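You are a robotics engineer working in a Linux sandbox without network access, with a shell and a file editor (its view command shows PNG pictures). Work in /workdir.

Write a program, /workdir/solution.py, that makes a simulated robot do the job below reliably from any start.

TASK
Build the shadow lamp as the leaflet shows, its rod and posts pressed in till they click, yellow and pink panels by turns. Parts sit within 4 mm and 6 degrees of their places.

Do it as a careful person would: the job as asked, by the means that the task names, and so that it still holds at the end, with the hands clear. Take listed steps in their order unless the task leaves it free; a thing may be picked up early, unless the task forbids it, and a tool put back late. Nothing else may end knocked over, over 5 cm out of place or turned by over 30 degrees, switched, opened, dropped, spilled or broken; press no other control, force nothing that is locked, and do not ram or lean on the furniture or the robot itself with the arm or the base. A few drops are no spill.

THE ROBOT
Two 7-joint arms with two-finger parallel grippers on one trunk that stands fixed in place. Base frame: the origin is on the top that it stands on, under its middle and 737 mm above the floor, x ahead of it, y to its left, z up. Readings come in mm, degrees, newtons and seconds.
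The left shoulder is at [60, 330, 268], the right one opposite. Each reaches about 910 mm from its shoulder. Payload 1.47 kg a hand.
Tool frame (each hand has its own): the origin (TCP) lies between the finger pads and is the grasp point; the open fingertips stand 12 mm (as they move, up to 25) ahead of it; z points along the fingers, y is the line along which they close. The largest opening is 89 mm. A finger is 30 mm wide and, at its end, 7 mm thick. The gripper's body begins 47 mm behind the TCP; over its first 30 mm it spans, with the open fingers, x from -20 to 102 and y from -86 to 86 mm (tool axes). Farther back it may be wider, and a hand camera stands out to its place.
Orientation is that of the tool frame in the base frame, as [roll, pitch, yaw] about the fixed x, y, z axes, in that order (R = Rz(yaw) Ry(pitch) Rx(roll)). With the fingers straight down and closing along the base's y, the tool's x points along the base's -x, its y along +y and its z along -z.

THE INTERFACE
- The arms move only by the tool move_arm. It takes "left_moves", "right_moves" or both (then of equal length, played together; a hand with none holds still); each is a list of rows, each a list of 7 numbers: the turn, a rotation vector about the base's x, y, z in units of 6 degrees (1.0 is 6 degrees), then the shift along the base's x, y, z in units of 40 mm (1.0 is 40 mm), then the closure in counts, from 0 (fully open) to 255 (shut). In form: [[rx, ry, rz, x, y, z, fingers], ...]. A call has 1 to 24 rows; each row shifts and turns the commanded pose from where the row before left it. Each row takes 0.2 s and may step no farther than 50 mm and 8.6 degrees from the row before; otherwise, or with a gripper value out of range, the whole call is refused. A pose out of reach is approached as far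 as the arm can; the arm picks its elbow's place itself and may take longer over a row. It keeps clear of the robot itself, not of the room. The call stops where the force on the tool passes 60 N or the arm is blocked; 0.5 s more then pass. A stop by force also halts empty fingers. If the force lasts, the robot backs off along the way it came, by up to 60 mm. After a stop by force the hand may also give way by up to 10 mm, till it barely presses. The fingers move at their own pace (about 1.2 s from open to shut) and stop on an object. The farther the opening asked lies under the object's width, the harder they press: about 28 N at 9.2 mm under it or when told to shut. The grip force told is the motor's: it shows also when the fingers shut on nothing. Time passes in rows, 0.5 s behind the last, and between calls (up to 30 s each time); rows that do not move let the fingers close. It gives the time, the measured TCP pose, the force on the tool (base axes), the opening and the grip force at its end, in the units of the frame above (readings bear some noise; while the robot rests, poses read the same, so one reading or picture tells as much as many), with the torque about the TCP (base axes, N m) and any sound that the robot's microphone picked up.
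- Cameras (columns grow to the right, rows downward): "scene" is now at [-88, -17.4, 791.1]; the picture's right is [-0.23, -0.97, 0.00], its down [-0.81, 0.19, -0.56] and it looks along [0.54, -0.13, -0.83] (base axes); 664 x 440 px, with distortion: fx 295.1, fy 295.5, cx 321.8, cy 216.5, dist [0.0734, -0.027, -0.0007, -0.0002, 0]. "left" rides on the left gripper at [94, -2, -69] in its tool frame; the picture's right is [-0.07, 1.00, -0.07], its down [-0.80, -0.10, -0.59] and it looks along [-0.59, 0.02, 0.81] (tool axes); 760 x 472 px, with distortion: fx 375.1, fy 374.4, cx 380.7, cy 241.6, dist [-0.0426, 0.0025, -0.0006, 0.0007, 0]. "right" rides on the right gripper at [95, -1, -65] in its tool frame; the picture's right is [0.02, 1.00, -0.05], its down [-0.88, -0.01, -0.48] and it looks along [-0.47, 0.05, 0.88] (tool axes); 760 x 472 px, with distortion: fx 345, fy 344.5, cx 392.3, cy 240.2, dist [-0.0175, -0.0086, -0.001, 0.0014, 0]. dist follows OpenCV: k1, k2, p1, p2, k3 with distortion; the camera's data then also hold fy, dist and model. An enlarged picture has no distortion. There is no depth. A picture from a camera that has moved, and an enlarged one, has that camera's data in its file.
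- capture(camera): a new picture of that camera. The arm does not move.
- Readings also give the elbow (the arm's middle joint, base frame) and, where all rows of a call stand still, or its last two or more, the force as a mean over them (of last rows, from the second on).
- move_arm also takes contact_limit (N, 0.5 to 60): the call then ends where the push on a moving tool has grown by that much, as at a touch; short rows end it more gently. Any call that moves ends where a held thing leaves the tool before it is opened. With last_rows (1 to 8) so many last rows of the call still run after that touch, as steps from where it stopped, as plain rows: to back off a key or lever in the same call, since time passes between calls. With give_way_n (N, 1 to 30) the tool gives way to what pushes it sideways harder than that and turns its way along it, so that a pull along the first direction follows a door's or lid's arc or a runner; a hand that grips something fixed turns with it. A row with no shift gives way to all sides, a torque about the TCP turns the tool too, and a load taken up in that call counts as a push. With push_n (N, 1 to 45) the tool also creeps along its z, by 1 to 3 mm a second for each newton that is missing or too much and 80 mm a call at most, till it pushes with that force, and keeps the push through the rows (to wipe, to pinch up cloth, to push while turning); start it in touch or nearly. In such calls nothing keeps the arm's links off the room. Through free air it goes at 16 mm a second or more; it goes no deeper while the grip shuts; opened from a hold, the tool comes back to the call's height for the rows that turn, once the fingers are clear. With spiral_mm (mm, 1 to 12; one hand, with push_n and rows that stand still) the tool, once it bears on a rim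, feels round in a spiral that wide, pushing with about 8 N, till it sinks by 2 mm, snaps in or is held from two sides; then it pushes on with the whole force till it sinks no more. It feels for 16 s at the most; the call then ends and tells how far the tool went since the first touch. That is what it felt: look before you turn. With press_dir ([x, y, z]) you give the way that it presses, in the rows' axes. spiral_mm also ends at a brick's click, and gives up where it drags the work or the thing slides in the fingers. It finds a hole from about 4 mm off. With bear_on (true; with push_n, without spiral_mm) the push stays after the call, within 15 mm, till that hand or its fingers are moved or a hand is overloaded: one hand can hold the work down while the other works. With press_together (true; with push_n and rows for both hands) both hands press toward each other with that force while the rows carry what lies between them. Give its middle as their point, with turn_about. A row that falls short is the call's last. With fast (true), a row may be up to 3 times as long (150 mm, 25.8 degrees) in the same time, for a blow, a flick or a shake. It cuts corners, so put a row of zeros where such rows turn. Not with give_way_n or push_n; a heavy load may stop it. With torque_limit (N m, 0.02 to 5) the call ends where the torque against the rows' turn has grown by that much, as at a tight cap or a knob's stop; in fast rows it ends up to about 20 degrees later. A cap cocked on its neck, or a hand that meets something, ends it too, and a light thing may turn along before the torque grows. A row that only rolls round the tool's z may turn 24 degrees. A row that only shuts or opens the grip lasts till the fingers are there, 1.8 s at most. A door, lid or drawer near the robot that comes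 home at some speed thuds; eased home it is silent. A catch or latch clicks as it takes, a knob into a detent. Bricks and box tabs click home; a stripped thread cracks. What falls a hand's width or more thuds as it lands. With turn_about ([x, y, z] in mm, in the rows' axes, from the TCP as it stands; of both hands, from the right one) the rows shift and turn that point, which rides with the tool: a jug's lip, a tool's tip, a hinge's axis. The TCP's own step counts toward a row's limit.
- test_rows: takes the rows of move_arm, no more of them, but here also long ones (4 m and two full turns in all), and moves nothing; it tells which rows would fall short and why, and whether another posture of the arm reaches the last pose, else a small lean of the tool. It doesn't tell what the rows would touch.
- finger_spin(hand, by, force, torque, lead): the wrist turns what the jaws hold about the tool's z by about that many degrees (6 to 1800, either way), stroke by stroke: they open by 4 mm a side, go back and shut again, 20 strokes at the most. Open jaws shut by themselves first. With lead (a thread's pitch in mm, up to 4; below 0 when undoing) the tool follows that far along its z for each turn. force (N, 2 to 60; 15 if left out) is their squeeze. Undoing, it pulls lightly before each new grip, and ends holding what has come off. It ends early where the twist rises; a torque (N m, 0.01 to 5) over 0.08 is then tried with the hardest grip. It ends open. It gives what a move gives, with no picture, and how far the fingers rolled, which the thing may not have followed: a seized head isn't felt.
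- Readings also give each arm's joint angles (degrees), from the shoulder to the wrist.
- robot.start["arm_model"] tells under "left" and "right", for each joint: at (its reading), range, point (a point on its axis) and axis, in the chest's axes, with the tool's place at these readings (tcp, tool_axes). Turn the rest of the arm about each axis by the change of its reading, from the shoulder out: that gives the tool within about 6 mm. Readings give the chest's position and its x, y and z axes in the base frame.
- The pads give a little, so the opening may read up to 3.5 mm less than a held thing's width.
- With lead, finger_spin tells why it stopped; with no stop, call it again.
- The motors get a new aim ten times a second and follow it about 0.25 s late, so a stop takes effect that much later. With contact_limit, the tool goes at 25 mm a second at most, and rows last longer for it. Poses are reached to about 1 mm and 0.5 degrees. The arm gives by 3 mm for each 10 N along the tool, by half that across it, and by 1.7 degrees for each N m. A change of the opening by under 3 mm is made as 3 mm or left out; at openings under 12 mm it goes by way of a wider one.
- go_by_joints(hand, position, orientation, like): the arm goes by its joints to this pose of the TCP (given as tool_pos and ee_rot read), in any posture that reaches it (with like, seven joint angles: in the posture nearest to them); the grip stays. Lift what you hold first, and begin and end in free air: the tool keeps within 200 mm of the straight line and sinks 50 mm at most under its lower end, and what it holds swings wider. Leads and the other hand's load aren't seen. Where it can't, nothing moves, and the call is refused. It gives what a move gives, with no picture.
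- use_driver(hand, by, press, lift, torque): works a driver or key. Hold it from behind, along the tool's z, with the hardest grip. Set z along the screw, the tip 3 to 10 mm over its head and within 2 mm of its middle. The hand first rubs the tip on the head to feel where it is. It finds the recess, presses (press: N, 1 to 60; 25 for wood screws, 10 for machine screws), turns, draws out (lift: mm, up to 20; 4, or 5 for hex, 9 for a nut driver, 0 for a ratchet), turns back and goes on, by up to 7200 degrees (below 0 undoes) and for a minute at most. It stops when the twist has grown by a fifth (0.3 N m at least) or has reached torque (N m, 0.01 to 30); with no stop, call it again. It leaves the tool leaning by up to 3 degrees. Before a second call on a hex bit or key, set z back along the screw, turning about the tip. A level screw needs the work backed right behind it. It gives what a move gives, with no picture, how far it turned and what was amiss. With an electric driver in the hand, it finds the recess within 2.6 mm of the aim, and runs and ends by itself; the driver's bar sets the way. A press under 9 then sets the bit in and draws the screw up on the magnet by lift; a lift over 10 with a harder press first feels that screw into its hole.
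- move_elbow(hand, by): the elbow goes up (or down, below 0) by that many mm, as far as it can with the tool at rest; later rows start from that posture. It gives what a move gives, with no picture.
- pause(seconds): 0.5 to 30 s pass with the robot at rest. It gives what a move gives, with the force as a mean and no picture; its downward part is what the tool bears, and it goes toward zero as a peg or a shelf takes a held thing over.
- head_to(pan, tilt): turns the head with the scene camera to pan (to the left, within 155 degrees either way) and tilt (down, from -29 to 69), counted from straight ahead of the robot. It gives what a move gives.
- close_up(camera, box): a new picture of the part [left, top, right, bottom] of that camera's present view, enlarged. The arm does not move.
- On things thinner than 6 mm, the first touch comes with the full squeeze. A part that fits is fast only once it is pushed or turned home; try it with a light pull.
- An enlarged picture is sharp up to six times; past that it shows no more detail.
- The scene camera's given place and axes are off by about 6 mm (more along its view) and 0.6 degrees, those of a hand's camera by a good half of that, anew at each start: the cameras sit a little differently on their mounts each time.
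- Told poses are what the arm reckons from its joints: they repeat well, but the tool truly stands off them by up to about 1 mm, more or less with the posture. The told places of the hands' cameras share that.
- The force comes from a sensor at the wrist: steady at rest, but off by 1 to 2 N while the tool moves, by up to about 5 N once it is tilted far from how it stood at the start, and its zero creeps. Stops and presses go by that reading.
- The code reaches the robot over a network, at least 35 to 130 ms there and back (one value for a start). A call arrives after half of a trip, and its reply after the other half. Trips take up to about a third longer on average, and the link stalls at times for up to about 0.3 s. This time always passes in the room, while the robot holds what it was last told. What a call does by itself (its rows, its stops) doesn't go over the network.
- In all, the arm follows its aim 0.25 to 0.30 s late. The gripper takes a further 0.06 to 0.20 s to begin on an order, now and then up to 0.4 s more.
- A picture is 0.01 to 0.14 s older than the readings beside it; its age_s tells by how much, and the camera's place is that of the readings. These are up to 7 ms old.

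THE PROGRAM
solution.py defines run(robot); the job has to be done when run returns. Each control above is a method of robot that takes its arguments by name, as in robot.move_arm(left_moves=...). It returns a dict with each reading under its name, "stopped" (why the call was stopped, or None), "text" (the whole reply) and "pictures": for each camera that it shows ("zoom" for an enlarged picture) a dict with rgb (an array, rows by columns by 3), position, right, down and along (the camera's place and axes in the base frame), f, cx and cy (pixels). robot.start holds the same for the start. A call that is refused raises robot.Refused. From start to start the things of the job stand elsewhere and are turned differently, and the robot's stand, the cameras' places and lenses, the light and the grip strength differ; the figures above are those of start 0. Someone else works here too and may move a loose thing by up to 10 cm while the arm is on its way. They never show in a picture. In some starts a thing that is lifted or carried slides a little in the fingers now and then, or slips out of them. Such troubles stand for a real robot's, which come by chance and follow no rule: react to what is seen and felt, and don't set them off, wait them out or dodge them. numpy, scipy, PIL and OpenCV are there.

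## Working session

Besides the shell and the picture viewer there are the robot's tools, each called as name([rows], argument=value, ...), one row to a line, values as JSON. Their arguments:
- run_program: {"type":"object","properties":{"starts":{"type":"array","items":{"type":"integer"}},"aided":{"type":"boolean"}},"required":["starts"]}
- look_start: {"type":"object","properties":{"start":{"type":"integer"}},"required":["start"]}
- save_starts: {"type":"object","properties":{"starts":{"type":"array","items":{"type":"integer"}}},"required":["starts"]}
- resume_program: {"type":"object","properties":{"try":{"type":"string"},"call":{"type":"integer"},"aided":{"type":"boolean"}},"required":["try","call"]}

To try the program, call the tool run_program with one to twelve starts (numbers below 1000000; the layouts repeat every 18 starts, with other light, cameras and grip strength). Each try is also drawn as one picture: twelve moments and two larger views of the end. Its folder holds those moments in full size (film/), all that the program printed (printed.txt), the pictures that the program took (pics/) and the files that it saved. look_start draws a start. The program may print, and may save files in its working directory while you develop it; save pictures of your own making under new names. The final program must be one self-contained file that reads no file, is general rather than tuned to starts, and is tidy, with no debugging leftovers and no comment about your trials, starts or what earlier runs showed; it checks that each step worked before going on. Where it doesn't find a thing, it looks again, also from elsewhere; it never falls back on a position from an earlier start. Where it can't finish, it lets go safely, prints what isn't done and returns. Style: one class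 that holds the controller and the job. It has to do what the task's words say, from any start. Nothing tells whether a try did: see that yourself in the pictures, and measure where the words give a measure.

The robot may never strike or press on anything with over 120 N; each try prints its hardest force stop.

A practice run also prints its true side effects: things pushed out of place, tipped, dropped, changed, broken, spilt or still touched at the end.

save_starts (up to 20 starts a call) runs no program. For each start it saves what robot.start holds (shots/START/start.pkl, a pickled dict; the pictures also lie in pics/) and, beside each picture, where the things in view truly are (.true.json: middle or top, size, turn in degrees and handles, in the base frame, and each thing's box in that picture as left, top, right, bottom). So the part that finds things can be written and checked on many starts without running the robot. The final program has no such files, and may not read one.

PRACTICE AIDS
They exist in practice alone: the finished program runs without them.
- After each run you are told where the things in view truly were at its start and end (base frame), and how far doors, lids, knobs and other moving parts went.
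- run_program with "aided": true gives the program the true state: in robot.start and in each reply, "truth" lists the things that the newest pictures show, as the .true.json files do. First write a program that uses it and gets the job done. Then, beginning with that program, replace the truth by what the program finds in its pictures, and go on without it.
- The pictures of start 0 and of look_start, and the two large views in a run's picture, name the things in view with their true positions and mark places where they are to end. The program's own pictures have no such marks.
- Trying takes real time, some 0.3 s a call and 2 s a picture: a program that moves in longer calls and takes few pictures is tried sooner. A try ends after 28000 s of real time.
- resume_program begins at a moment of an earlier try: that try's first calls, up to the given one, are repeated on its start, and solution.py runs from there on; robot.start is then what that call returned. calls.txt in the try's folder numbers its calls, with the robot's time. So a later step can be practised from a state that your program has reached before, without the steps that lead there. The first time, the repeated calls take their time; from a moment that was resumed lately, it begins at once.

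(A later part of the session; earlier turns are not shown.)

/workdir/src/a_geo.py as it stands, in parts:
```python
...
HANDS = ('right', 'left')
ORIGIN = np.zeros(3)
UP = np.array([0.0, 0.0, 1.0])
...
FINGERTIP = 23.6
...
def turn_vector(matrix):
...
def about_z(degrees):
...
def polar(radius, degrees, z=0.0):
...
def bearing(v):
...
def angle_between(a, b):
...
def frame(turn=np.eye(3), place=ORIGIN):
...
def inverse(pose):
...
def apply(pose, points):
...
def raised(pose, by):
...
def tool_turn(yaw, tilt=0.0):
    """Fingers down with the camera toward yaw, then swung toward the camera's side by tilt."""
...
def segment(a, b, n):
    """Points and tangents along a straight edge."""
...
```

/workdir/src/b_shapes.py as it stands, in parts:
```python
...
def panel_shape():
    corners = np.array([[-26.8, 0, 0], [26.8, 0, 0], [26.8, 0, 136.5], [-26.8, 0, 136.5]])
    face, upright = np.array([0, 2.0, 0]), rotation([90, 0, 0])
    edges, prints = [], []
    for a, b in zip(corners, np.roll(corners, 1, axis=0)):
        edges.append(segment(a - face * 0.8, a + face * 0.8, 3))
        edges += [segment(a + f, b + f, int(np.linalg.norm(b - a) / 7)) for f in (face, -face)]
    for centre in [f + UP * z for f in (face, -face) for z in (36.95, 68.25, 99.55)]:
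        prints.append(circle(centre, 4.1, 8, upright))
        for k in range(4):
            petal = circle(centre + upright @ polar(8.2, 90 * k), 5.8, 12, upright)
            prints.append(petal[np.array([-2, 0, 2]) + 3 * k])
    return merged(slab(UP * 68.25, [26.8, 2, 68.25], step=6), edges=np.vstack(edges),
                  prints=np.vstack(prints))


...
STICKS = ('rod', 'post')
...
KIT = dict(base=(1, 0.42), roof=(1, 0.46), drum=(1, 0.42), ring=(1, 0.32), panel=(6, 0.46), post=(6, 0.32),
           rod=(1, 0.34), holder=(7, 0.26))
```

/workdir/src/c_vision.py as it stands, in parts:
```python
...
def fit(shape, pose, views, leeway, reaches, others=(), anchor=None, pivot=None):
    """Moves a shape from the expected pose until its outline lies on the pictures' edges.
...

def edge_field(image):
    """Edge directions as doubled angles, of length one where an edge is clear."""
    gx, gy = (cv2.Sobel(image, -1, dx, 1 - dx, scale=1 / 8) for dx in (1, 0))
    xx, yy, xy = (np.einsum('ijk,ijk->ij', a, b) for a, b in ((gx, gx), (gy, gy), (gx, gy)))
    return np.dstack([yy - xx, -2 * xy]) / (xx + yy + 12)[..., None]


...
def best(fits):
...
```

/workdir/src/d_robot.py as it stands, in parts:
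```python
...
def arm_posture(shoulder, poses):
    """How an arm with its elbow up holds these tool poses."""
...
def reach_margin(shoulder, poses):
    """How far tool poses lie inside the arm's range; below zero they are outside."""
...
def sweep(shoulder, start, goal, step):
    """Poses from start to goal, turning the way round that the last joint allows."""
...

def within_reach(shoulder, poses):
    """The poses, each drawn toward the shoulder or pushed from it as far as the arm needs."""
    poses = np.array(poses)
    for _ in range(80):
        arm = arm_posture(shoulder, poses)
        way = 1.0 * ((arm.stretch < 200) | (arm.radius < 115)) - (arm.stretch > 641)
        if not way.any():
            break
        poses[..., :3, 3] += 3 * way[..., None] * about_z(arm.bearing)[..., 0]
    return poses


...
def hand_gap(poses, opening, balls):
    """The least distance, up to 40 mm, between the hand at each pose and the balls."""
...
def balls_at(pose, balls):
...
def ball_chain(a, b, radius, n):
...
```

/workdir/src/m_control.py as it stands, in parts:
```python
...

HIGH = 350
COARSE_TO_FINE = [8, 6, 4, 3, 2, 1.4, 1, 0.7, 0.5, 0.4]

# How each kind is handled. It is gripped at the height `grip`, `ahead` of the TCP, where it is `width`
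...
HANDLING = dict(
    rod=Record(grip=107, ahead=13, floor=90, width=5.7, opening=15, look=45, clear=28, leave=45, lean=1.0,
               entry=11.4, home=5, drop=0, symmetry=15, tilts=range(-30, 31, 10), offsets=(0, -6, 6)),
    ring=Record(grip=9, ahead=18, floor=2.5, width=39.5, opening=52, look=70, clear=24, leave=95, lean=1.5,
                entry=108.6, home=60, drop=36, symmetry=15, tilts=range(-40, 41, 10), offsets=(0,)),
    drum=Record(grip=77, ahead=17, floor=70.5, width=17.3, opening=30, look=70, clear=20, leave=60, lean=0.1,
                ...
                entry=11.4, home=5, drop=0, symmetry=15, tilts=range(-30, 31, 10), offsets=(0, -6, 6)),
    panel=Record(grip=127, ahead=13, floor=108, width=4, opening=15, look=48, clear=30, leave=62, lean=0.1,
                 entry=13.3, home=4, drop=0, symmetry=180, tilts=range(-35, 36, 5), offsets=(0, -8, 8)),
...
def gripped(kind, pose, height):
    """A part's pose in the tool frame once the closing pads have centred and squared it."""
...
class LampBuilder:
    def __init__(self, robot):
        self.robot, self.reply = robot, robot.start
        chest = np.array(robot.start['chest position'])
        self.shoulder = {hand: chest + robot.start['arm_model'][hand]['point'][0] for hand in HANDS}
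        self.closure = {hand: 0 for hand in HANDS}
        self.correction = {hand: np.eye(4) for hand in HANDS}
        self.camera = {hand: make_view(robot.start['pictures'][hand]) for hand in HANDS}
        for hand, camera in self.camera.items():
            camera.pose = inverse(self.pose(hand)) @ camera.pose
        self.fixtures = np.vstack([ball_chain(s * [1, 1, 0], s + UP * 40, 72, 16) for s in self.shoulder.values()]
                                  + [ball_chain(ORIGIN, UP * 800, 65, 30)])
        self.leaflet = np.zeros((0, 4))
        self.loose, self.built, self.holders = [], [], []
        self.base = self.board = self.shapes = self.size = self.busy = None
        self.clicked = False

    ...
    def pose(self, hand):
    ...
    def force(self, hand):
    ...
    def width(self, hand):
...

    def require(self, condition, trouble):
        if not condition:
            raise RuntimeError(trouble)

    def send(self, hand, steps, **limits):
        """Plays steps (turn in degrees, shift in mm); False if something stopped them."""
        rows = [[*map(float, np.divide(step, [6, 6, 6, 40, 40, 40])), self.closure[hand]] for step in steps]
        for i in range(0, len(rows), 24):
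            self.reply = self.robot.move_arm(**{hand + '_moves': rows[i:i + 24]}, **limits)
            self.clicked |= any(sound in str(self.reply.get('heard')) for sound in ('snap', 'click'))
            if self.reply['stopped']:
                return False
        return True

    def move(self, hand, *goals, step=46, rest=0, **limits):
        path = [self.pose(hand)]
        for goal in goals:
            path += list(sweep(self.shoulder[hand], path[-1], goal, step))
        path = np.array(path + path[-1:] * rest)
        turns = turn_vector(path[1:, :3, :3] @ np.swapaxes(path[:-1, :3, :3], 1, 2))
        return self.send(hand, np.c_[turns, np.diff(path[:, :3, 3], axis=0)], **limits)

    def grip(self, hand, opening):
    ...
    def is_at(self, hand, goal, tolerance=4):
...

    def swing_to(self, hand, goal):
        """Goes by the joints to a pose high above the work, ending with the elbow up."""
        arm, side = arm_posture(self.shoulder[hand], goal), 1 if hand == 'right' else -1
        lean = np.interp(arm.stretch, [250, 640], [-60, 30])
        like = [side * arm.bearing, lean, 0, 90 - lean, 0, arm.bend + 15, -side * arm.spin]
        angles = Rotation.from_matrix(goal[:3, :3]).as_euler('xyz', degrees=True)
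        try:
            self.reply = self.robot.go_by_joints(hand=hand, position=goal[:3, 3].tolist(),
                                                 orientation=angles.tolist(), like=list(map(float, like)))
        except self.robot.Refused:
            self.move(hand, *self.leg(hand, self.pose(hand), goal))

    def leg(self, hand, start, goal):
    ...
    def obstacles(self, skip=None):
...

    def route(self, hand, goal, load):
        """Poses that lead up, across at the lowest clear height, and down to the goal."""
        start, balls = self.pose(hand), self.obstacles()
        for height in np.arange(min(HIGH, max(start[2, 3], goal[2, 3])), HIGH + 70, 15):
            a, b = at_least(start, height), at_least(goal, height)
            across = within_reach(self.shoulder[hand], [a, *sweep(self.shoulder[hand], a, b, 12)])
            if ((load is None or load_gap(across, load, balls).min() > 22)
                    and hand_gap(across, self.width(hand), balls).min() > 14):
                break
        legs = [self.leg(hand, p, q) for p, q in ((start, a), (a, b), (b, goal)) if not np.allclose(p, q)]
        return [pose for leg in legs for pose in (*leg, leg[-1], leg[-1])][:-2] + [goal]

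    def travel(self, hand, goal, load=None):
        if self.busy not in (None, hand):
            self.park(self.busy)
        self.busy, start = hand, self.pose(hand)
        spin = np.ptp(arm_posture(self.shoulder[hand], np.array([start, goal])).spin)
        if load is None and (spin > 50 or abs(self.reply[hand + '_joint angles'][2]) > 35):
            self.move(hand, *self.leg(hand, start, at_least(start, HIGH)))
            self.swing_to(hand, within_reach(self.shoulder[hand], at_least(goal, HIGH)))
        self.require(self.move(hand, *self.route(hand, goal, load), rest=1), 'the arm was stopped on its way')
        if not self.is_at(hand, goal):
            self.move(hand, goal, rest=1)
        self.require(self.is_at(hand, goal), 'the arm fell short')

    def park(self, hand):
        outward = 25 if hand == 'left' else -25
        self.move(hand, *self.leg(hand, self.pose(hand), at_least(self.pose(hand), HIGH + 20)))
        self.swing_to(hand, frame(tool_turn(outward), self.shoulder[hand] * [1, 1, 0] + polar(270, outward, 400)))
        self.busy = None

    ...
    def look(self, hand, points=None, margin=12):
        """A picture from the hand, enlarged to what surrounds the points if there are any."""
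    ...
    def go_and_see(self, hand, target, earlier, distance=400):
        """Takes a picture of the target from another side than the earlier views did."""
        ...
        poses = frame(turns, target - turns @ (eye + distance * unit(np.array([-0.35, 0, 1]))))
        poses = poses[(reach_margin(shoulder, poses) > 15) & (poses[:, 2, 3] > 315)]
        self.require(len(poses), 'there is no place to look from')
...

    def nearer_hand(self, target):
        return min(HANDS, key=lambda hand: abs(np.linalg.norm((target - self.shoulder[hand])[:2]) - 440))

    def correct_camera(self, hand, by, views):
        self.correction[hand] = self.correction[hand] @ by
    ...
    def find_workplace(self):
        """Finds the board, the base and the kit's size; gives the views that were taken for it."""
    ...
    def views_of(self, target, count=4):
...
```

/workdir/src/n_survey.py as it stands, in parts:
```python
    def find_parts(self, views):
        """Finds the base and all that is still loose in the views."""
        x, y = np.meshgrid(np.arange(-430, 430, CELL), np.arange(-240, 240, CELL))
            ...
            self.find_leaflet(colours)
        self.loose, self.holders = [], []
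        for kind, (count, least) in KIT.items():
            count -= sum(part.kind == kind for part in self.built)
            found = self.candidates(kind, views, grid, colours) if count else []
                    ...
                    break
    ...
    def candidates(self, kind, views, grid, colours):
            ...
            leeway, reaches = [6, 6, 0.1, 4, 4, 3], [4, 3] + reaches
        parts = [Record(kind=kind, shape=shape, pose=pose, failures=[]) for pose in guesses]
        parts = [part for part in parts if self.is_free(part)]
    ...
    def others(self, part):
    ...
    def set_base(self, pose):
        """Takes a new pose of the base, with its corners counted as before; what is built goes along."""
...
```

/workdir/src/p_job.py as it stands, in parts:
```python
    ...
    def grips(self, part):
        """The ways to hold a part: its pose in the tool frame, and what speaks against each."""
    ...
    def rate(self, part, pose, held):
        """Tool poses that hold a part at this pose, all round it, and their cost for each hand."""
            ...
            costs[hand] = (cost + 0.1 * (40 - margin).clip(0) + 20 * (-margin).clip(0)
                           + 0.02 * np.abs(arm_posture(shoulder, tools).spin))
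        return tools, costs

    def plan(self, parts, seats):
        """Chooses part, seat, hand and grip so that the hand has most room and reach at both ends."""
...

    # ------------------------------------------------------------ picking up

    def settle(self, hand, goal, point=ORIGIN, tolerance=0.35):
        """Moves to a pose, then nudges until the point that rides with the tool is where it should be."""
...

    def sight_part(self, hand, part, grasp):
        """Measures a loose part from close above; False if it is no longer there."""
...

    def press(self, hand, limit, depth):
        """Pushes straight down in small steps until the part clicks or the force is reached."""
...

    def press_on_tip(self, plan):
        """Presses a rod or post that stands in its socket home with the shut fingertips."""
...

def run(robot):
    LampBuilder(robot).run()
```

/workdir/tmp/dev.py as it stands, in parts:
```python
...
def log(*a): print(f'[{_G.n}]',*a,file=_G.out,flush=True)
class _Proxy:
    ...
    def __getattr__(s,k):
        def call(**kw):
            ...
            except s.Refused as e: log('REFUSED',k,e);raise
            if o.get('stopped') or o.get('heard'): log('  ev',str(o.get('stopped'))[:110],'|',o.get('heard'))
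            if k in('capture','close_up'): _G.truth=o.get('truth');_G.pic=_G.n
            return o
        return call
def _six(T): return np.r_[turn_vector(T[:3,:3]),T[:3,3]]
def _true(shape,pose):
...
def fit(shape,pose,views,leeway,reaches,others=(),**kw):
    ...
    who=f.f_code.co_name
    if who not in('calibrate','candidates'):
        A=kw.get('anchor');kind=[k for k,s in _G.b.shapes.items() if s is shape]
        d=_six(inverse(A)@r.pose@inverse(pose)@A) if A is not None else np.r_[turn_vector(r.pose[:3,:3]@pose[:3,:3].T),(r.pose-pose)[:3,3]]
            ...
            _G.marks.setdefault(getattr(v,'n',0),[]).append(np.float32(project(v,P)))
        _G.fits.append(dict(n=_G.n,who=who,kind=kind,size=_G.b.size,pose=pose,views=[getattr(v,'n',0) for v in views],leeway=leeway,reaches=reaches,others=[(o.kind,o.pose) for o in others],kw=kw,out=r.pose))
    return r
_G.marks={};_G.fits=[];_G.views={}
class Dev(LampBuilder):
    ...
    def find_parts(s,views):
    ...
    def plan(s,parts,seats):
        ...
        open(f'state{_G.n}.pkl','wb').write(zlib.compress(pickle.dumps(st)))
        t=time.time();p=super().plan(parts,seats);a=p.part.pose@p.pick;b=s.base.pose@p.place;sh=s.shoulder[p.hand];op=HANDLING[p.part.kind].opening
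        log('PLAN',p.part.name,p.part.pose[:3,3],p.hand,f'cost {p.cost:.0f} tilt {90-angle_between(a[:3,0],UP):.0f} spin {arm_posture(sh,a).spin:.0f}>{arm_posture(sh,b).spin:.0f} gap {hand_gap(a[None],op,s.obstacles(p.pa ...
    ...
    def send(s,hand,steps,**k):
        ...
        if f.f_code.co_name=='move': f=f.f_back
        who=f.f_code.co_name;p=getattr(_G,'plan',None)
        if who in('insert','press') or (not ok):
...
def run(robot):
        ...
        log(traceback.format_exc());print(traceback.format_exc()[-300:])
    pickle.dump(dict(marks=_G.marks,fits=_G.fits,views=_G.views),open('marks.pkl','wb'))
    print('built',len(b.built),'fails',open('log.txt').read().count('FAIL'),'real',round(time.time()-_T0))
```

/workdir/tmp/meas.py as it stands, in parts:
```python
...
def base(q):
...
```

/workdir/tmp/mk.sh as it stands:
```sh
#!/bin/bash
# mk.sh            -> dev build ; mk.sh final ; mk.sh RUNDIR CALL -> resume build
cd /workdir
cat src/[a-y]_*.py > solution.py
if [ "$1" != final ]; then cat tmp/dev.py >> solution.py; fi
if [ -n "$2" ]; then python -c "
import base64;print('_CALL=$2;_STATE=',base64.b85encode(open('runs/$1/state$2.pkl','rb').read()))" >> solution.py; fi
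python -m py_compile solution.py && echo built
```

```bash
cd /workdir && mkdir -p bak && cp -r src bak/src_012 && python - <<'E'
s=open('src/m_control.py').read()
def rep(a,b):
    global s
    assert s.count(a)==1,a
    s=s.replace(a,b)
rep("""        self.fixtures = np.vstack([ball_chain(s * [1, 1, 0], s + UP * 40, 72, 16) for s in self.shoulder.values()]
                                  + [ball_chain(ORIGIN, UP * 800, 65, 30)])
""","""        self.fixtures = np.vstack([ball_chain(ORIGIN, UP * 800, 65, 30), *map(column, self.shoulder.values())])
""")
rep("self.size = self.busy = None","self.size = self.busy = self.load = None")
rep("""    def require(self, condition, trouble):
        if not condition:
            raise RuntimeError(trouble)
""","""    def require(self, condition, trouble, kind=RuntimeError):
        if not condition:
            raise kind(trouble)

    def rows(self, hand, steps):
        return [[*map(float, np.divide(step, [6, 6, 6, 40, 40, 40])), self.closure[hand]] for step in steps]
""")
rep("""        rows = [[*map(float, np.divide(step, [6, 6, 6, 40, 40, 40])), self.closure[hand]] for step in steps]
        for i""","""        rows = self.rows(hand, steps)
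        for i""")
rep("""        path = np.array(path + path[-1:] * rest)
        turns = turn_vector(path[1:, :3, :3] @ np.swapaxes(path[:-1, :3, :3], 1, 2))
        return self.send(hand, np.c_[turns, np.diff(path[:, :3, 3], axis=0)], **limits)
""","""        return self.send(hand, steps_along(path + path[-1:] * rest), **limits)

    def check_reach(self, hand, *goals):
        path = [self.pose(hand)]
        for goal in goals:
            path += list(sweep(self.shoulder[hand], path[-1], goal, 25))
        reply = self.robot.test_rows(**{hand + '_moves': self.rows(hand, steps_along(path))})
        self.require('fall short' not in reply['text'], 'the arm does not reach there', OutOfReach)
""")
rep("def swing_to(self, hand, goal):","def swing_to(self, hand, goal, swivel=0):")
rep("like = [side * arm.bearing, lean, 0, 90 - lean, 0,","like = [side * arm.bearing + swivel, lean, -0.7 * swivel, 90 - lean, -0.5 * swivel,")
rep("""    def travel(self, hand, goal, load=None):
""","""    def travel(self, hand, goal):
""")
rep("        if load is None and (spin","        if not self.load and (spin")
rep("self.route(hand, goal, load), rest=1)","self.route(hand, goal), rest=1)")
rep("def route(self, hand, goal, load):","def route(self, hand, goal):")
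rep("""        start, balls = self.pose(hand), self.obstacles()
""","""        start, balls = self.pose(hand), self.obstacles()
        load = self.load and balls_at(self.load.held, self.load.shape.balls)
""")
rep("self.require(self.is_at(hand, goal), 'the arm fell short')","self.require(self.is_at(hand, goal), 'the arm fell short', OutOfReach)")
rep("polar(270, outward, 400)))","polar(270, outward, 400)), 55)")
rep("(poses[:, 2, 3] > 315)]","(poses[:, 2, 3] > (360 if self.load else 315))]")
rep("""    def nearer_hand(self, target):
""","""    def nearer_hand(self, target):
        if self.load:
            return self.busy
""")
rep("HIGH = 350\n","HIGH = 350\nOutOfReach = OverflowError\n")
rep("grip=127, ahead=13, floor=108","grip=122, ahead=12, floor=104")
open('src/m_control.py','w').write(s)

s=open('src/d_robot.py').read()
rep("def within_reach(","""def steps_along(poses):
    poses = np.array(poses)
    turns = turn_vector(poses[1:, :3, :3] @ np.swapaxes(poses[:-1, :3, :3], 1, 2))
    return np.c_[turns, np.diff(poses[:, :3, 3], axis=0)]


def within_reach(""")
s=s.rstrip()+'''


def column(shoulder):
    """Balls that cover an arm's column and, as it stands when parked, its shoulder joint."""
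    axle = polar(95, 90 - np.copysign(25, shoulder[1]))
    return np.vstack([ball_chain(shoulder * [1, 1, 0], shoulder + UP * 60, 76, 16),
                      ball_chain(shoulder - axle, shoulder + axle, 76, 8)])


'''
open('src/d_robot.py','w').write(s)

s=open('src/n_survey.py').read()
rep('''    def find_parts(self, views):
        """Finds the base and all that is still loose in the views."""''','''    def find_parts(self, views):
        """Finds the base in the views and, unless a part is in the hand, all that is still loose."""''')
rep("""        self.loose, self.holders = [], []
        for kind, (count, least) in KIT.items():
""","""        if not self.load:
            self.loose, self.holders = [], []
        for kind, (count, least) in list(KIT.items())[:1 if self.load else None]:
""")
rep(", failures=[])",")")
open('src/n_survey.py','w').write(s)

s=open('src/p_job.py').read()
i=s.index("    def plan(");j=s.index("    # ------------------------------------------------------------ picking up")
s=s[:i]+'''    def ends(self, part, seats, held):
        lift = HANDLING[part.kind].drop
        return [(seat, *self.rate(part, raised(self.base.pose @ seat, lift), held)) for seat in seats]

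    def plan(self, parts, seats):
        """Chooses part, hand and grasp so that the hand has most room and reach at both ends."""
        choice = Record(cost=np.inf)
        for held, bias in sorted(self.grips(parts[0]), key=lambda grip: grip[1]):
            if bias > choice.cost:
                break
            ends = self.ends(parts[0], seats, held)
            for part in parts:
                picks, first = self.rate(part, part.pose, held)
                for (_, places, second), hand in itertools.product(ends, HANDS):
                    spins = [arm_posture(self.shoulder[hand], tools).spin for tools in (picks, places)]
                    cost = (np.add.outer(first[hand], second[hand]) + bias + 2 * (hand != self.busy)
                            + 0.02 * np.abs(np.subtract.outer(*spins))).min(1)
                    if cost.min() < choice.cost:
                        choice = Record(cost=cost.min(), part=part, hand=hand,
                                        grasp=inverse(part.pose) @ picks[cost.argmin()])
        self.require(choice.cost < 400, 'no hand can get at it')
        return choice.hand, choice.part, choice.grasp

    def choose_seat(self, hand, part, seats):
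        """Chooses the held part's seat and how far it is turned in it."""
        options, shoulder = [], self.shoulder[hand]
        for seat, tools, costs in self.ends(part, seats, part.held):
            turning = arm_posture(shoulder, tools).spin - arm_posture(shoulder, self.pose(hand)).spin
            cost = costs[hand] + 0.02 * np.abs(turning)
            options.append((cost.min(), seat, cost.argmin() * HANDLING[part.kind].symmetry))
        _, part.seat, part.turned = min(options, key=lambda option: option[0])

'''+s[j:]
rep("""                           + 0.02 * np.abs(arm_posture(shoulder, tools).spin))
""","""                           + 0.02 * np.abs(arm_posture(shoulder, tools).spin))
        for hand, tool in self.failures:
            costs[hand] += 25 * np.exp(-(((tools - tool) / [0.6, 0.6, 0.6, 40]) ** 2).sum((1, 2)))
""")
i=s.index("    def sight_part(");j=s.index("    def press(self")
s=s[:i]+'''    def sight_part(self, hand, part):
        """Measures a loose part from close above."""
        view = self.look(hand, apply(part.pose, part.shape.edges[:, :3]))
        lean = HANDLING[part.kind].lean
        found = fit(part.shape, part.pose, [view], [lean, lean, 1, 2.5, 2.5, 0.5], COARSE_TO_FINE[3:] + [0.3],
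                    self.others(part) + self.holders)
        self.require(found.support > 0.4, 'it is not where it was')
        part.pose = found.pose

    def pick(self, hand, part, grasp):
        rule = HANDLING[part.kind]
        self.attempt = hand, part.pose @ grasp
        above = raised(part.pose @ grasp, rule.look)
        if part.kind == 'panel':
            beside = above @ frame(place=[[0, -35, 0], [0, 35, 0]])
            above = beside[np.minimum(reach_margin(self.shoulder[hand], beside) + 20,
                                      hand_gap(beside, rule.opening, self.obstacles())).argmax()]
        self.grip(hand, rule.opening)
        self.travel(hand, within_reach(self.shoulder[hand], above))
        self.sight_part(hand, part)
        tool = part.pose @ grasp
        self.check_reach(hand, raised(tool, rule.look - 8), tool)
        self.move(hand, raised(tool, rule.look - 8))
        self.settle(hand, raised(tool, rule.clear), UP * 15, 0.7)
        self.require(self.move(hand, raised(tool, 2), step=5, contact_limit=4), 'the fingers met something')
        self.settle(hand, tool, UP * 15, 0.5)
        held = inverse(self.pose(hand)) @ part.pose
        self.grip(hand, 0)
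        self.require(self.holds(hand, part), 'the fingers missed it')
        part.held = gripped(part.kind, held, rule.grip * self.size)
        self.load, self.loose = part, [other for other in self.loose if other is not part]
        self.move(hand, raised(self.pose(hand), 12), step=6)

    def holds(self, hand, part):
        return abs(self.width(hand) + 0.5 - HANDLING[part.kind].width * self.size) < 2

    # ------------------------------------------------------------ putting in

    def tool_for(self, part, offset=ORIGIN):
        """The tool's pose that brings the held part to its seat plus the offset."""
        return self.base.pose @ part.seat @ frame(about_z(part.turned), offset) @ inverse(part.held)

    def height_over_seat(self, hand, part):
        return (self.pose(hand) @ part.held - self.base.pose @ part.seat)[2, 3]

    def sight_seat(self, hand, part):
        """Measures the part in the fingers, which may have slid, and the base in the same pictures."""
        tool, seat = self.pose(hand), self.base.pose @ part.seat
        views = [self.look(hand), self.look(hand, tool[:3, 3], 28),
                 self.look(hand, apply(seat, UP * 20), 45) if part.kind in STICKS + ('panel',)
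                 else self.look(hand, self.base.pose[:3, 3], 100)]
        found = fit_in_hand(part.shape, tool, part.held, views, self.built)
        self.require(found.support > 0.35, 'it has shifted in the fingers')
        part.pose, part.held = found.pose, inverse(tool) @ found.pose
        found = fit(self.base.shape, self.base.pose, views[::2], [0.003, 0.003, 1, 2, 2, 0.3],
                    COARSE_TO_FINE[3:] + [0.3], self.others(None) + [part])
        self.require(found.support > 0.5, 'the base is not where it was')
        self.set_base(found.pose)

    def insert(self, hand, part):
        """Lowers the held part into its seat; where it meets the rim, looks anew and tries round about."""
        rule = HANDLING[part.kind]
        entry = UP * rule.entry * self.size
        hover = entry + [0, -10.5 * (part.kind == 'panel'), 22]
        self.travel(hand, self.tool_for(part, hover))
        for aside in [ORIGIN, ORIGIN] + [polar(1.5, a) for a in (0, 180, 90, 270)]:
            self.sight_seat(hand, part)
            self.check_reach(hand, self.tool_for(part, UP * rule.drop))
            self.move(hand, self.tool_for(part, hover - UP * 6), self.tool_for(part, aside + entry + UP * 16))
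            if self.move(hand, self.tool_for(part, aside + entry + UP * 3), step=5, contact_limit=4):
                self.settle(hand, self.tool_for(part, aside + entry + UP * 2.5), part.held[:3, 3])
                self.move(hand, self.tool_for(part, aside + UP * (rule.drop or -1.5)), step=3, contact_limit=4)
            self.require(self.holds(hand, part), 'it slipped out')
            height = self.height_over_seat(hand, part)
            if height < rule.home:
                return
            self.move(hand, raised(self.pose(hand), hover[2] + 4 - height), step=12, rest=1)
            self.move(hand, self.tool_for(part, hover + UP * 4), rest=1)
        self.require(False, 'it does not go in')

'''+s[j:]
i=s.index("    def press_on_tip(")
s=s[:i]+'''    def press_on_tip(self, hand, part):
        """Presses a rod or post that stands in its socket home with the shut fingertips."""
        tip = apply(part.pose, UP * part.shape.edges[:, 2].max())
        turn = tool_turn(bearing(self.pose(hand)[:3, 0]))
        goal = frame(turn, tip + UP * (FINGERTIP + 3))
        self.grip(hand, 0)
        self.move(hand, raised(goal, 8))
        self.settle(hand, goal, UP * FINGERTIP, 0.5)
        self.press(hand, 48, 16)
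        self.move(hand, raised(goal, 20))

    def place(self, hand, part, seats):
        rule = HANDLING[part.kind]
        self.choose_seat(hand, part, seats)
        self.attempt, self.clicked = (hand, self.tool_for(part)), False
        self.insert(hand, part)
        if part.kind in STICKS:
            self.press(hand, 6, 3)
        self.let_go(hand)
        self.sight_built(hand, part)
        if part.kind in STICKS and not self.clicked:
            self.press_on_tip(hand, part)
            self.require(self.clicked, 'it did not click')
        self.built.append(part)
        self.set_base(self.base.pose)

    def let_go(self, hand):
        rule, self.load = HANDLING[self.load.kind], None
        self.grip(hand, rule.opening)
        self.move(hand, *self.leg(hand, self.pose(hand), raised(self.pose(hand), rule.leave)))

    def sight_built(self, hand, part):
        seat = self.base.pose @ part.seat
        view = self.look(hand, apply(seat, part.shape.edges[:, :3]))
        found = fit(part.shape, seat, [view], [2, 2, 1, 0.5, 0.5, 2], COARSE_TO_FINE[3:], self.built + [self.base])
        self.require(found.support > 0.3, 'it does not sit in its place')
        part.pose = found.pose

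    # ------------------------------------------------------------ the job

    def survey(self, views=()):
        spots = [0] if self.load else [-230, 230] if views else [-230, 0, 230]
        zones = [apply(self.board, [x, 0, 70]) for x in spots]
        zones.sort(key=lambda zone: self.nearer_hand(zone) != self.busy)
        self.find_parts(list(views) + [view for zone in zones for view in self.views_of(zone)])

    def steps(self):
        """The leaflet's steps: the name of the part and its seats, in the base's frame."""
        def seats(height, radius=0.0, angles=(-90,)):
            return [frame(about_z(a + 90), self.size * polar(radius, a, height)) for a in angles]
        return [('rod', seats(11.8)), ('ring', seats(23.3)), ('drum', seats(61)),
                ('post', seats(11.8, 75, range(0, 360, 60))),
                ('yellow panel', seats(11.8, 64.95, range(30, 360, 120))),
                ('pink panel', seats(11.8, 64.95, range(90, 360, 120))), ('roof', seats(155.8))]

    def vacant(self, seats):
        return [seat for seat in seats if not any(np.allclose(seat, part.seat) for part in self.built)]

    def build_one(self, name, seats):
        if not self.load:
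            parts = [part for part in self.loose if part.name == name]
            self.require(parts, 'it was not found')
            self.pick(*self.plan(parts, seats))
        self.place(self.busy, self.load, seats)

    def recover(self):
        """After a mishap: frees the hand, unless it still has its part, and looks over the board again."""
        hand = self.busy
        self.send(hand, np.zeros((3, 6)))
        if self.load and not self.holds(hand, self.load):
            self.load = None
        if not self.load and self.closure[hand] == 255:
            self.grip(hand, self.width(hand) + 12)
        self.survey()

    def assemble(self):
        for name, seats in self.steps():
            mishaps, upset = 0, False
            while self.vacant(seats):
                try:
                    if upset:
                        self.recover()
                    self.attempt, upset = None, False
                    self.build_one(name, self.vacant(seats))
                except (RuntimeError, OutOfReach) as trouble:
                    upset = not isinstance(trouble, OutOfReach)
                    mishaps += 1 if upset else 0.25
                    self.failures += [self.attempt] if self.attempt else []
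                    self.require(mishaps < 3, f'{name}: {trouble}')

    def run(self):
        for hand in HANDS:
            self.park(hand)
        self.survey(self.find_workplace())
        self.assemble()
        self.park(self.busy)


def run(robot):
    LampBuilder(robot).run()
'''
open('src/p_job.py','w').write(s)

s=open('src/m_control.py').read()
rep("self.loose, self.built, self.holders = [], [], []","self.loose, self.built, self.holders, self.failures = [], [], [], []")
rep("self.busy = self.load = None","self.busy = self.load = self.attempt = None")
rep("look=48, clear=30, leave=62","look=54, clear=36, leave=66")
open('src/m_control.py','w').write(s)

s=open('src/c_vision.py').read()
rep("def edge_field(",'''def fit_in_hand(shape, tool, held, views, others):
    """Fits a part that is in the fingers, where it was or slid down from there."""
    fits = []
    for slide in np.arange(0, 26, 2):
        fits.append(fit(shape, raised(tool @ held, -slide), views, [0.3, 0.7, 0.3, 0.3, 0.4, 0.6 if slide else 0.3],
                        [1.4, 1, 0.7, 0.5, 0.3, 0.2], others, anchor=tool @ frame(place=UP * 12)))
    fits[0].support += 0.01
    return best(fits)


def edge_field(''')
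open('src/c_vision.py','w').write(s)

s=open('src/b_shapes.py').read()
rep("segment(a - face * 0.8, a + face * 0.8, 3)","segment(a - face * 0.7, a + face * 0.7, 5)")
open('src/b_shapes.py','w').write(s)

s=open('tmp/dev.py').read()
rep("            if k in('capture'","            _watch(o)\n            if k in('capture'")
rep("def _six(T)",'''def _things(T): return [] if not T else T['things'] if isinstance(T,dict) else T
def _watch(o):
    b=_G.b;T=_things(o.get('truth'))
    if not T or b is None or not getattr(b,'busy',None) or b.busy+'_tool_pos' not in o: return
    tool=frame(Rotation.from_euler('xyz',o[b.busy+'_ee_rot'],degrees=True).as_matrix(),o[b.busy+'_tool_pos'])
    _G.hist.append((_G.n,o['time_s'],b.busy,tool,o[b.busy+'_grip_width'],b.load and b.load.kind,[(t['name'],t['centre'],t.get('tilt')) for t in T if 'centre' in t]))
    if b.load:
        c=apply(tool@b.load.held,UP*b.load.shape.edges[:,2].max()/2);T=[t for t in T if b.load.kind in t['name']]
        if not T: return
        t=min(T,key=lambda t:np.linalg.norm(c-t['centre']));rel=apply(inverse(tool),t['centre'])
        if np.linalg.norm(c-t['centre'])>45: return
        if _G.rel is not None and np.linalg.norm(rel-_G.rel)>2.5: log('  SLID',b.load.kind,rel-_G.rel,'tilt',t['tilt']);_G.rel=None
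        if _G.rel is None: _G.rel=rel
    else: _G.rel=None
_G.rel=None;_G.hist=[]
def _six(T)''')
rep("""    if who not in('calibrate','candidates'):
""","""    if who not in('calibrate','candidates','fit_in_hand'): _note(who,r,shape,pose,views,leeway,reaches,others,kw)
    return r
_fih=fit_in_hand
def fit_in_hand(shape,tool,held,views,others):
    r=_fih(shape,tool,held,views,others);_note('hand',r,shape,tool@held,views,None,None,others,dict(anchor=tool@frame(place=UP*12)));return r
def _note(who,r,shape,pose,views,leeway,reaches,others,kw):
    if 1:
""")
rep("kw=kw,out=r.pose))\n    return r","kw=kw,out=r.pose,truth=_G.truth))")
i=s.index("        t=time.time();p=super().plan");j=s.index("    def travel(")
s=s[:i]+'''        t=time.time();h,p,g=super().plan(parts,seats);a=p.pose@g;sh=s.shoulder[h];op=HANDLING[p.kind].opening
        log('PLAN',p.name,p.pose[:3,3],h,f'tilt {90-angle_between(a[:3,0],UP):.0f} spin {arm_posture(sh,a).spin:.0f} gap {hand_gap(a[None],op,s.obstacles(p))[0]:.1f} reach {reach_margin(sh,a):.0f} {time.time()-t:.0f}s t={s.reply["time_s"]:.0f} real={time.time()-_T0:.0f}');return h,p,g
    def choose_seat(s,h,p,seats):
        super().choose_seat(h,p,seats);a=s.tool_for(p,UP*HANDLING[p.kind].drop);sh=s.shoulder[h]
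        log(f'  seat spin {arm_posture(sh,a).spin:.0f} gap {hand_gap(a[None],HANDLING[p.kind].opening,s.obstacles(p))[0]:.1f} reach {reach_margin(sh,a):.0f}')
    def require(s,c,t,*a):
        if not c: log('FAIL',t)
        super().require(c,t,*a)
'''+s[j:]
i=s.index("        who=f.f_code.co_name;p=getattr");j=s.index("def run(robot)")
s=s[:i]+'''        who=f.f_code.co_name;p=s.load
        if (who=='insert' and k) or (who=='press' and len(steps)==1 and (s.clicked or s.force(hand)[2]>30)) or (not ok):
            rel=(inverse(s.base.pose@p.seat)@s.pose(hand)@p.held)[:3,3] if p and hasattr(p,'seat') else s.pose(hand)[:3,3]
            log('   ',who,rel,'F',s.force(hand),'w',s.width(hand),'' if ok else 'STOP')
        return ok
'''+s[j:]
rep("if o.get('stopped') or o.get('heard'):","if (o.get('stopped') and 'as much as was asked' not in o['stopped']) or o.get('heard'):")
rep("views=_G.views)","views=_G.views,hist=_G.hist)")
open('tmp/dev.py','w').write(s)
E
tmp/mk.sh
```

```text
built
```

run_program(starts=[0,1,2,3], aided=true)

```text
start 0: the program ran to its end; ended at 879 s after 739 calls; force stops 0; side effects: sl panel0 is still touched; picture: runs/014_start0/film.png
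truly, at the start (base frame, mm): white light ring middle [448.0, -225.0, 14.0], turned 96.0 degrees; shadow drum middle [547.0, -206.0, 46.0], turned 70.0 degrees; yellow lamp panel middle [672.0, -26.0, 71.0], turned -172.0 degrees; pink lamp panel middle [673.0, 36.0, 71.0], turned 180.0 degrees; yellow lamp panel middle [786.0, -111.0, 71.0], turned -165.0 degrees; pink lamp panel middle [763.0, 39.0, 71.0], turned -175.0 degrees; yellow lamp panel middle [688.0, -115.0, 71.0], turned 1.0 degrees; pink lamp panel middle [776.0, -32.0, 71.0], turned 7.0 degrees; lamp roof middle [238.0, -66.0, 31.0], turned 112.0 degrees; brass pivot rod middle [373.0, -126.0, 63.0], turned 97.0 degrees; bamboo post middle [193.0, -246.0, 81.0], turned 77.0 degrees; bamboo post middle [270.0, -229.0, 81.0], turned 36.0 degrees; bamboo post middle [317.0, -240.0, 81.0], turned 126.0 degrees; bamboo post middle [183.0, -186.0, 81.0], turned 152.0 degrees; bamboo post middle [284.0, -177.0, 81.0], turned 93.0 degrees; bamboo post middle [314.0, -179.0, 81.0], turned -37.0 degrees
truly, at the end (base frame, mm): white light ring middle [494.0, -54.0, 37.0], turned 104.0 degrees; shadow drum middle [494.0, -54.0, 106.0], turned 86.0 degrees; yellow lamp panel middle [555.0, -12.0, 122.0], turned -56.0 degrees; pink lamp panel middle [673.0, 36.0, 71.0], turned 180.0 degrees; yellow lamp panel middle [786.0, -111.0, 71.0], turned -165.0 degrees; pink lamp panel middle [763.0, 39.0, 71.0], turned -175.0 degrees; yellow lamp panel middle [499.0, -118.0, 82.0], turned 5.0 degrees; pink lamp panel middle [776.0, -32.0, 71.0], turned 7.0 degrees; lamp roof middle [238.0, -66.0, 31.0], turned 112.0 degrees; brass pivot rod middle [493.0, -54.0, 74.0], turned 107.0 degrees; bamboo post middle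 [420.0, -61.0, 93.0], turned 75.0 degrees; bamboo post middle [525.0, 13.0, 93.0], turned 64.0 degrees; bamboo post middle [451.0, 6.0, 93.0], turned 139.0 degrees; bamboo post middle [462.0, -121.0, 93.0], turned 178.0 degrees; bamboo post middle [536.0, -115.0, 93.0], turned 76.0 degrees; bamboo post middle [567.0, -48.0, 93.0], turned -38.0 degrees
mishaps < 3, f'{name}: {trouble}')
    ~~~~~~~~~~~~^^^^^^^^^^^^^^^^^^^^^^^^^^^^^^^^^^^
  File "solution.py", line 1375, in require
    super().require(c,t,*a)
    ~~~~~~~~~~~~~~~^^^^^^^^
  File "solution.py", line 789, in require
    raise kind(trouble)
RuntimeError: yellow panel: it does not go in

built 10 fails 4 real 1160

start 1: the program ran to its end; ended at 866 s after 719 calls; force stops 0; side effects: none; picture: runs/014_start1/film.png
truly, at the start (base frame, mm): white light ring middle [470.0, -126.0, 17.0], turned -130.0 degrees; shadow drum middle [572.0, -11.0, 49.0], turned 70.0 degrees; yellow lamp panel middle [524.0, 185.0, 74.0], turned -126.0 degrees; pink lamp panel middle [453.0, 238.0, 74.0], turned -129.0 degrees; yellow lamp panel middle [514.0, 317.0, 74.0], turned -120.0 degrees; pink lamp panel middle [673.0, 207.0, 74.0], turned -126.0 degrees; yellow lamp panel middle [601.0, 226.0, 74.0], turned -133.0 degrees; pink lamp panel middle [621.0, 95.0, 74.0], turned -133.0 degrees; lamp roof middle [193.0, -205.0, 34.0], turned 138.0 degrees; brass pivot rod middle [357.0, -113.0, 66.0], turned -7.0 degrees; bamboo post middle [323.0, -310.0, 85.0], turned 87.0 degrees; bamboo post middle [352.0, -250.0, 85.0], turned 24.0 degrees; bamboo post middle [393.0, -212.0, 85.0], turned -120.0 degrees; bamboo post middle [292.0, -237.0, 85.0], turned -20.0 degrees; bamboo post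 middle [329.0, -216.0, 85.0], turned 176.0 degrees; bamboo post middle [347.0, -153.0, 85.0], turned 92.0 degrees
truly, at the end (base frame, mm): white light ring middle [411.0, 28.0, 40.0], turned -132.0 degrees; shadow drum middle [411.0, 27.0, 109.0], turned 71.0 degrees; yellow lamp panel middle [462.0, -12.0, 86.0], turned -127.0 degrees; pink lamp panel middle [402.0, -36.0, 86.0], turned 173.0 degrees; yellow lamp panel middle [353.0, 3.0, 86.0], turned 113.0 degrees; pink lamp panel middle [471.0, 52.0, 86.0], turned 112.0 degrees; yellow lamp panel middle [421.0, 92.0, 86.0], turned 172.0 degrees; pink lamp panel middle [361.0, 68.0, 86.0], turned -128.0 degrees; lamp roof middle [412.0, 27.0, 188.0], turned 172.0 degrees; bamboo post middle [338.0, 38.0, 96.0], turned 147.0 degrees; bamboo post middle [485.0, 18.0, 96.0], turned 56.0 degrees; bamboo post middle [457.0, 87.0, 96.0], turned -87.0 degrees; bamboo post middle [366.0, -31.0, 96.0], turned -5.0 degrees; bamboo post middle [383.0, 96.0, 96.0], turned -168.0 degrees; bamboo post middle [440.0, -41.0, 96.0], turned 111.0 degrees; leaflet middle [245.0, 275.0, 128.0], turned 54.0 degrees
built 16 fails 0 real 1130

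start 2: the program ran to its end; ended at 715 s after 534 calls; force stops 0; side effects: none; picture: runs/014_start2/film.png
truly, at the start (base frame, mm): white light ring middle [486.0, -297.0, 14.0], turned 109.0 degrees; shadow drum middle [608.0, -259.0, 46.0], turned 18.0 degrees; yellow lamp panel middle [699.0, -28.0, 71.0], turned -178.0 degrees; pink lamp panel middle [702.0, -124.0, 71.0], turned -178.0 degrees; yellow lamp panel middle [706.0, -219.0, 71.0], turned -178.0 degrees; pink lamp panel middle [783.0, -36.0, 71.0], turned -174.0 degrees; yellow lamp panel middle [790.0, -99.0, 71.0], turned -161.0 degrees; pink lamp panel middle [787.0, -236.0, 71.0], turned -170.0 degrees; lamp roof middle [244.0, -107.0, 31.0], turned -108.0 degrees; brass pivot rod middle [368.0, -175.0, 63.0], turned -121.0 degrees; bamboo post middle [223.0, -292.0, 82.0], turned -21.0 degrees; bamboo post middle [250.0, -291.0, 82.0], turned 77.0 degrees; bamboo post middle [330.0, -254.0, 82.0], turned -139.0 degrees; bamboo post middle [216.0, -206.0, 82.0], turned -122.0 degrees; bamboo post middle [247.0, -219.0, 82.0], turned -178.0 degrees; bamboo post middle [354.0, -203.0, 82.0], turned -13.0 degrees
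truly, at the end (base frame, mm): white light ring middle [509.0, -120.0, 37.0], turned 126.0 degrees; shadow drum middle [510.0, -120.0, 106.0], turned 48.0 degrees; yellow lamp panel middle [807.0, -61.0, 25.0], turned -99.0 degrees; pink lamp panel middle [702.0, -124.0, 71.0], turned -178.0 degrees; yellow lamp panel middle [513.0, -185.0, 83.0], turned -178.0 degrees; pink lamp panel middle [780.0, -105.0, 27.0], turned -179.0 degrees; yellow lamp panel middle [790.0, -152.0, 30.0], turned -179.0 degrees; pink lamp panel middle [787.0, -236.0, 71.0], turned -170.0 degrees; lamp roof middle [244.0, -107.0, 31.0], turned -108.0 degrees; bamboo post middle [475.0, -186.0, 94.0], turned 8.0 degrees; bamboo post middle [584.0, -117.0, 94.0], turned 78.0 degrees; bamboo post middle [550.0, -183.0, 94.0], turned -140.0 degrees; bamboo post middle [435.0, -123.0, 94.0], turned -107.0 degrees; bamboo post middle [545.0, -54.0, 94.0], turned -178.0 degrees; bamboo post middle [470.0, -57.0, 94.0], turned -13.0 degrees; shadow lamp base middle [510.0, -120.0, 16.0], turned 2.0 degrees
(mishaps < 3, f'{name}: {trouble}')
    ~~~~~~~~~~~~^^^^^^^^^^^^^^^^^^^^^^^^^^^^^^^^^^^
  File "solution.py", line 1375, in require
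    super().require(c,t,*a)
    ~~~~~~~~~~~~~~~^^^^^^^^
  File "solution.py", line 789, in require
    raise kind(trouble)
RuntimeError: yellow panel: it was not found

built 10 fails 4 real 826

start 3: the program ran to its end; ended at 982 s after 773 calls; force stops 0; side effects: none; picture: runs/014_start3/film.png
truly, at the start (base frame, mm): white light ring middle [397.0, -316.0, 20.0], turned 150.0 degrees; shadow drum middle [534.0, -320.0, 52.0], turned -63.0 degrees; yellow lamp panel middle [705.0, -75.0, 77.0], turned 178.0 degrees; pink lamp panel middle [700.0, -147.0, 77.0], turned -180.0 degrees; yellow lamp panel middle [699.0, -251.0, 77.0], turned -9.0 degrees; pink lamp panel middle [796.0, -98.0, 77.0], turned 166.0 degrees; yellow lamp panel middle [802.0, -153.0, 77.0], turned 177.0 degrees; pink lamp panel middle [798.0, -240.0, 77.0], turned 163.0 degrees; lamp roof middle [263.0, -130.0, 37.0], turned -7.0 degrees; brass pivot rod middle [407.0, -205.0, 69.0], turned 38.0 degrees; bamboo post middle [182.0, -284.0, 87.0], turned 103.0 degrees; bamboo post middle [243.0, -279.0, 87.0], turned 98.0 degrees; bamboo post middle [329.0, -268.0, 87.0], turned -43.0 degrees; bamboo post middle [227.0, -233.0, 87.0], turned -173.0 degrees; bamboo post middle [286.0, -228.0, 87.0], turned 15.0 degrees; bamboo post middle [309.0, -250.0, 87.0], turned 18.0 degrees
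truly, at the end (base frame, mm): white light ring middle [511.0, -150.0, 43.0], turned 97.0 degrees; shadow drum middle [512.0, -151.0, 111.0], turned -50.0 degrees; yellow lamp panel middle [565.0, -186.0, 88.0], turned -123.0 degrees; pink lamp panel middle [508.0, -213.0, 88.0], turned 177.0 degrees; yellow lamp panel middle [515.0, -87.0, 88.0], turned -3.0 degrees; pink lamp panel middle [569.0, -122.0, 88.0], turned 117.0 degrees; yellow lamp panel middle [455.0, -180.0, 88.0], turned 117.0 degrees; pink lamp panel middle [458.0, -115.0, 88.0], turned -123.0 degrees; lamp roof middle [512.0, -150.0, 191.0], turned -3.0 degrees; bamboo post middle [545.0, -217.0, 99.0], turned 103.0 degrees; bamboo post middle [471.0, -213.0, 99.0], turned 128.0 degrees; bamboo post middle [585.0, -155.0, 99.0], turned -17.0 degrees; bamboo post middle [438.0, -147.0, 99.0], turned -158.0 degrees; bamboo post middle [478.0, -85.0, 99.0], turned 12.0 degrees; bamboo post middle [552.0, -89.0, 99.0], turned 69.0 degrees
built 16 fails 1 real 1241
```

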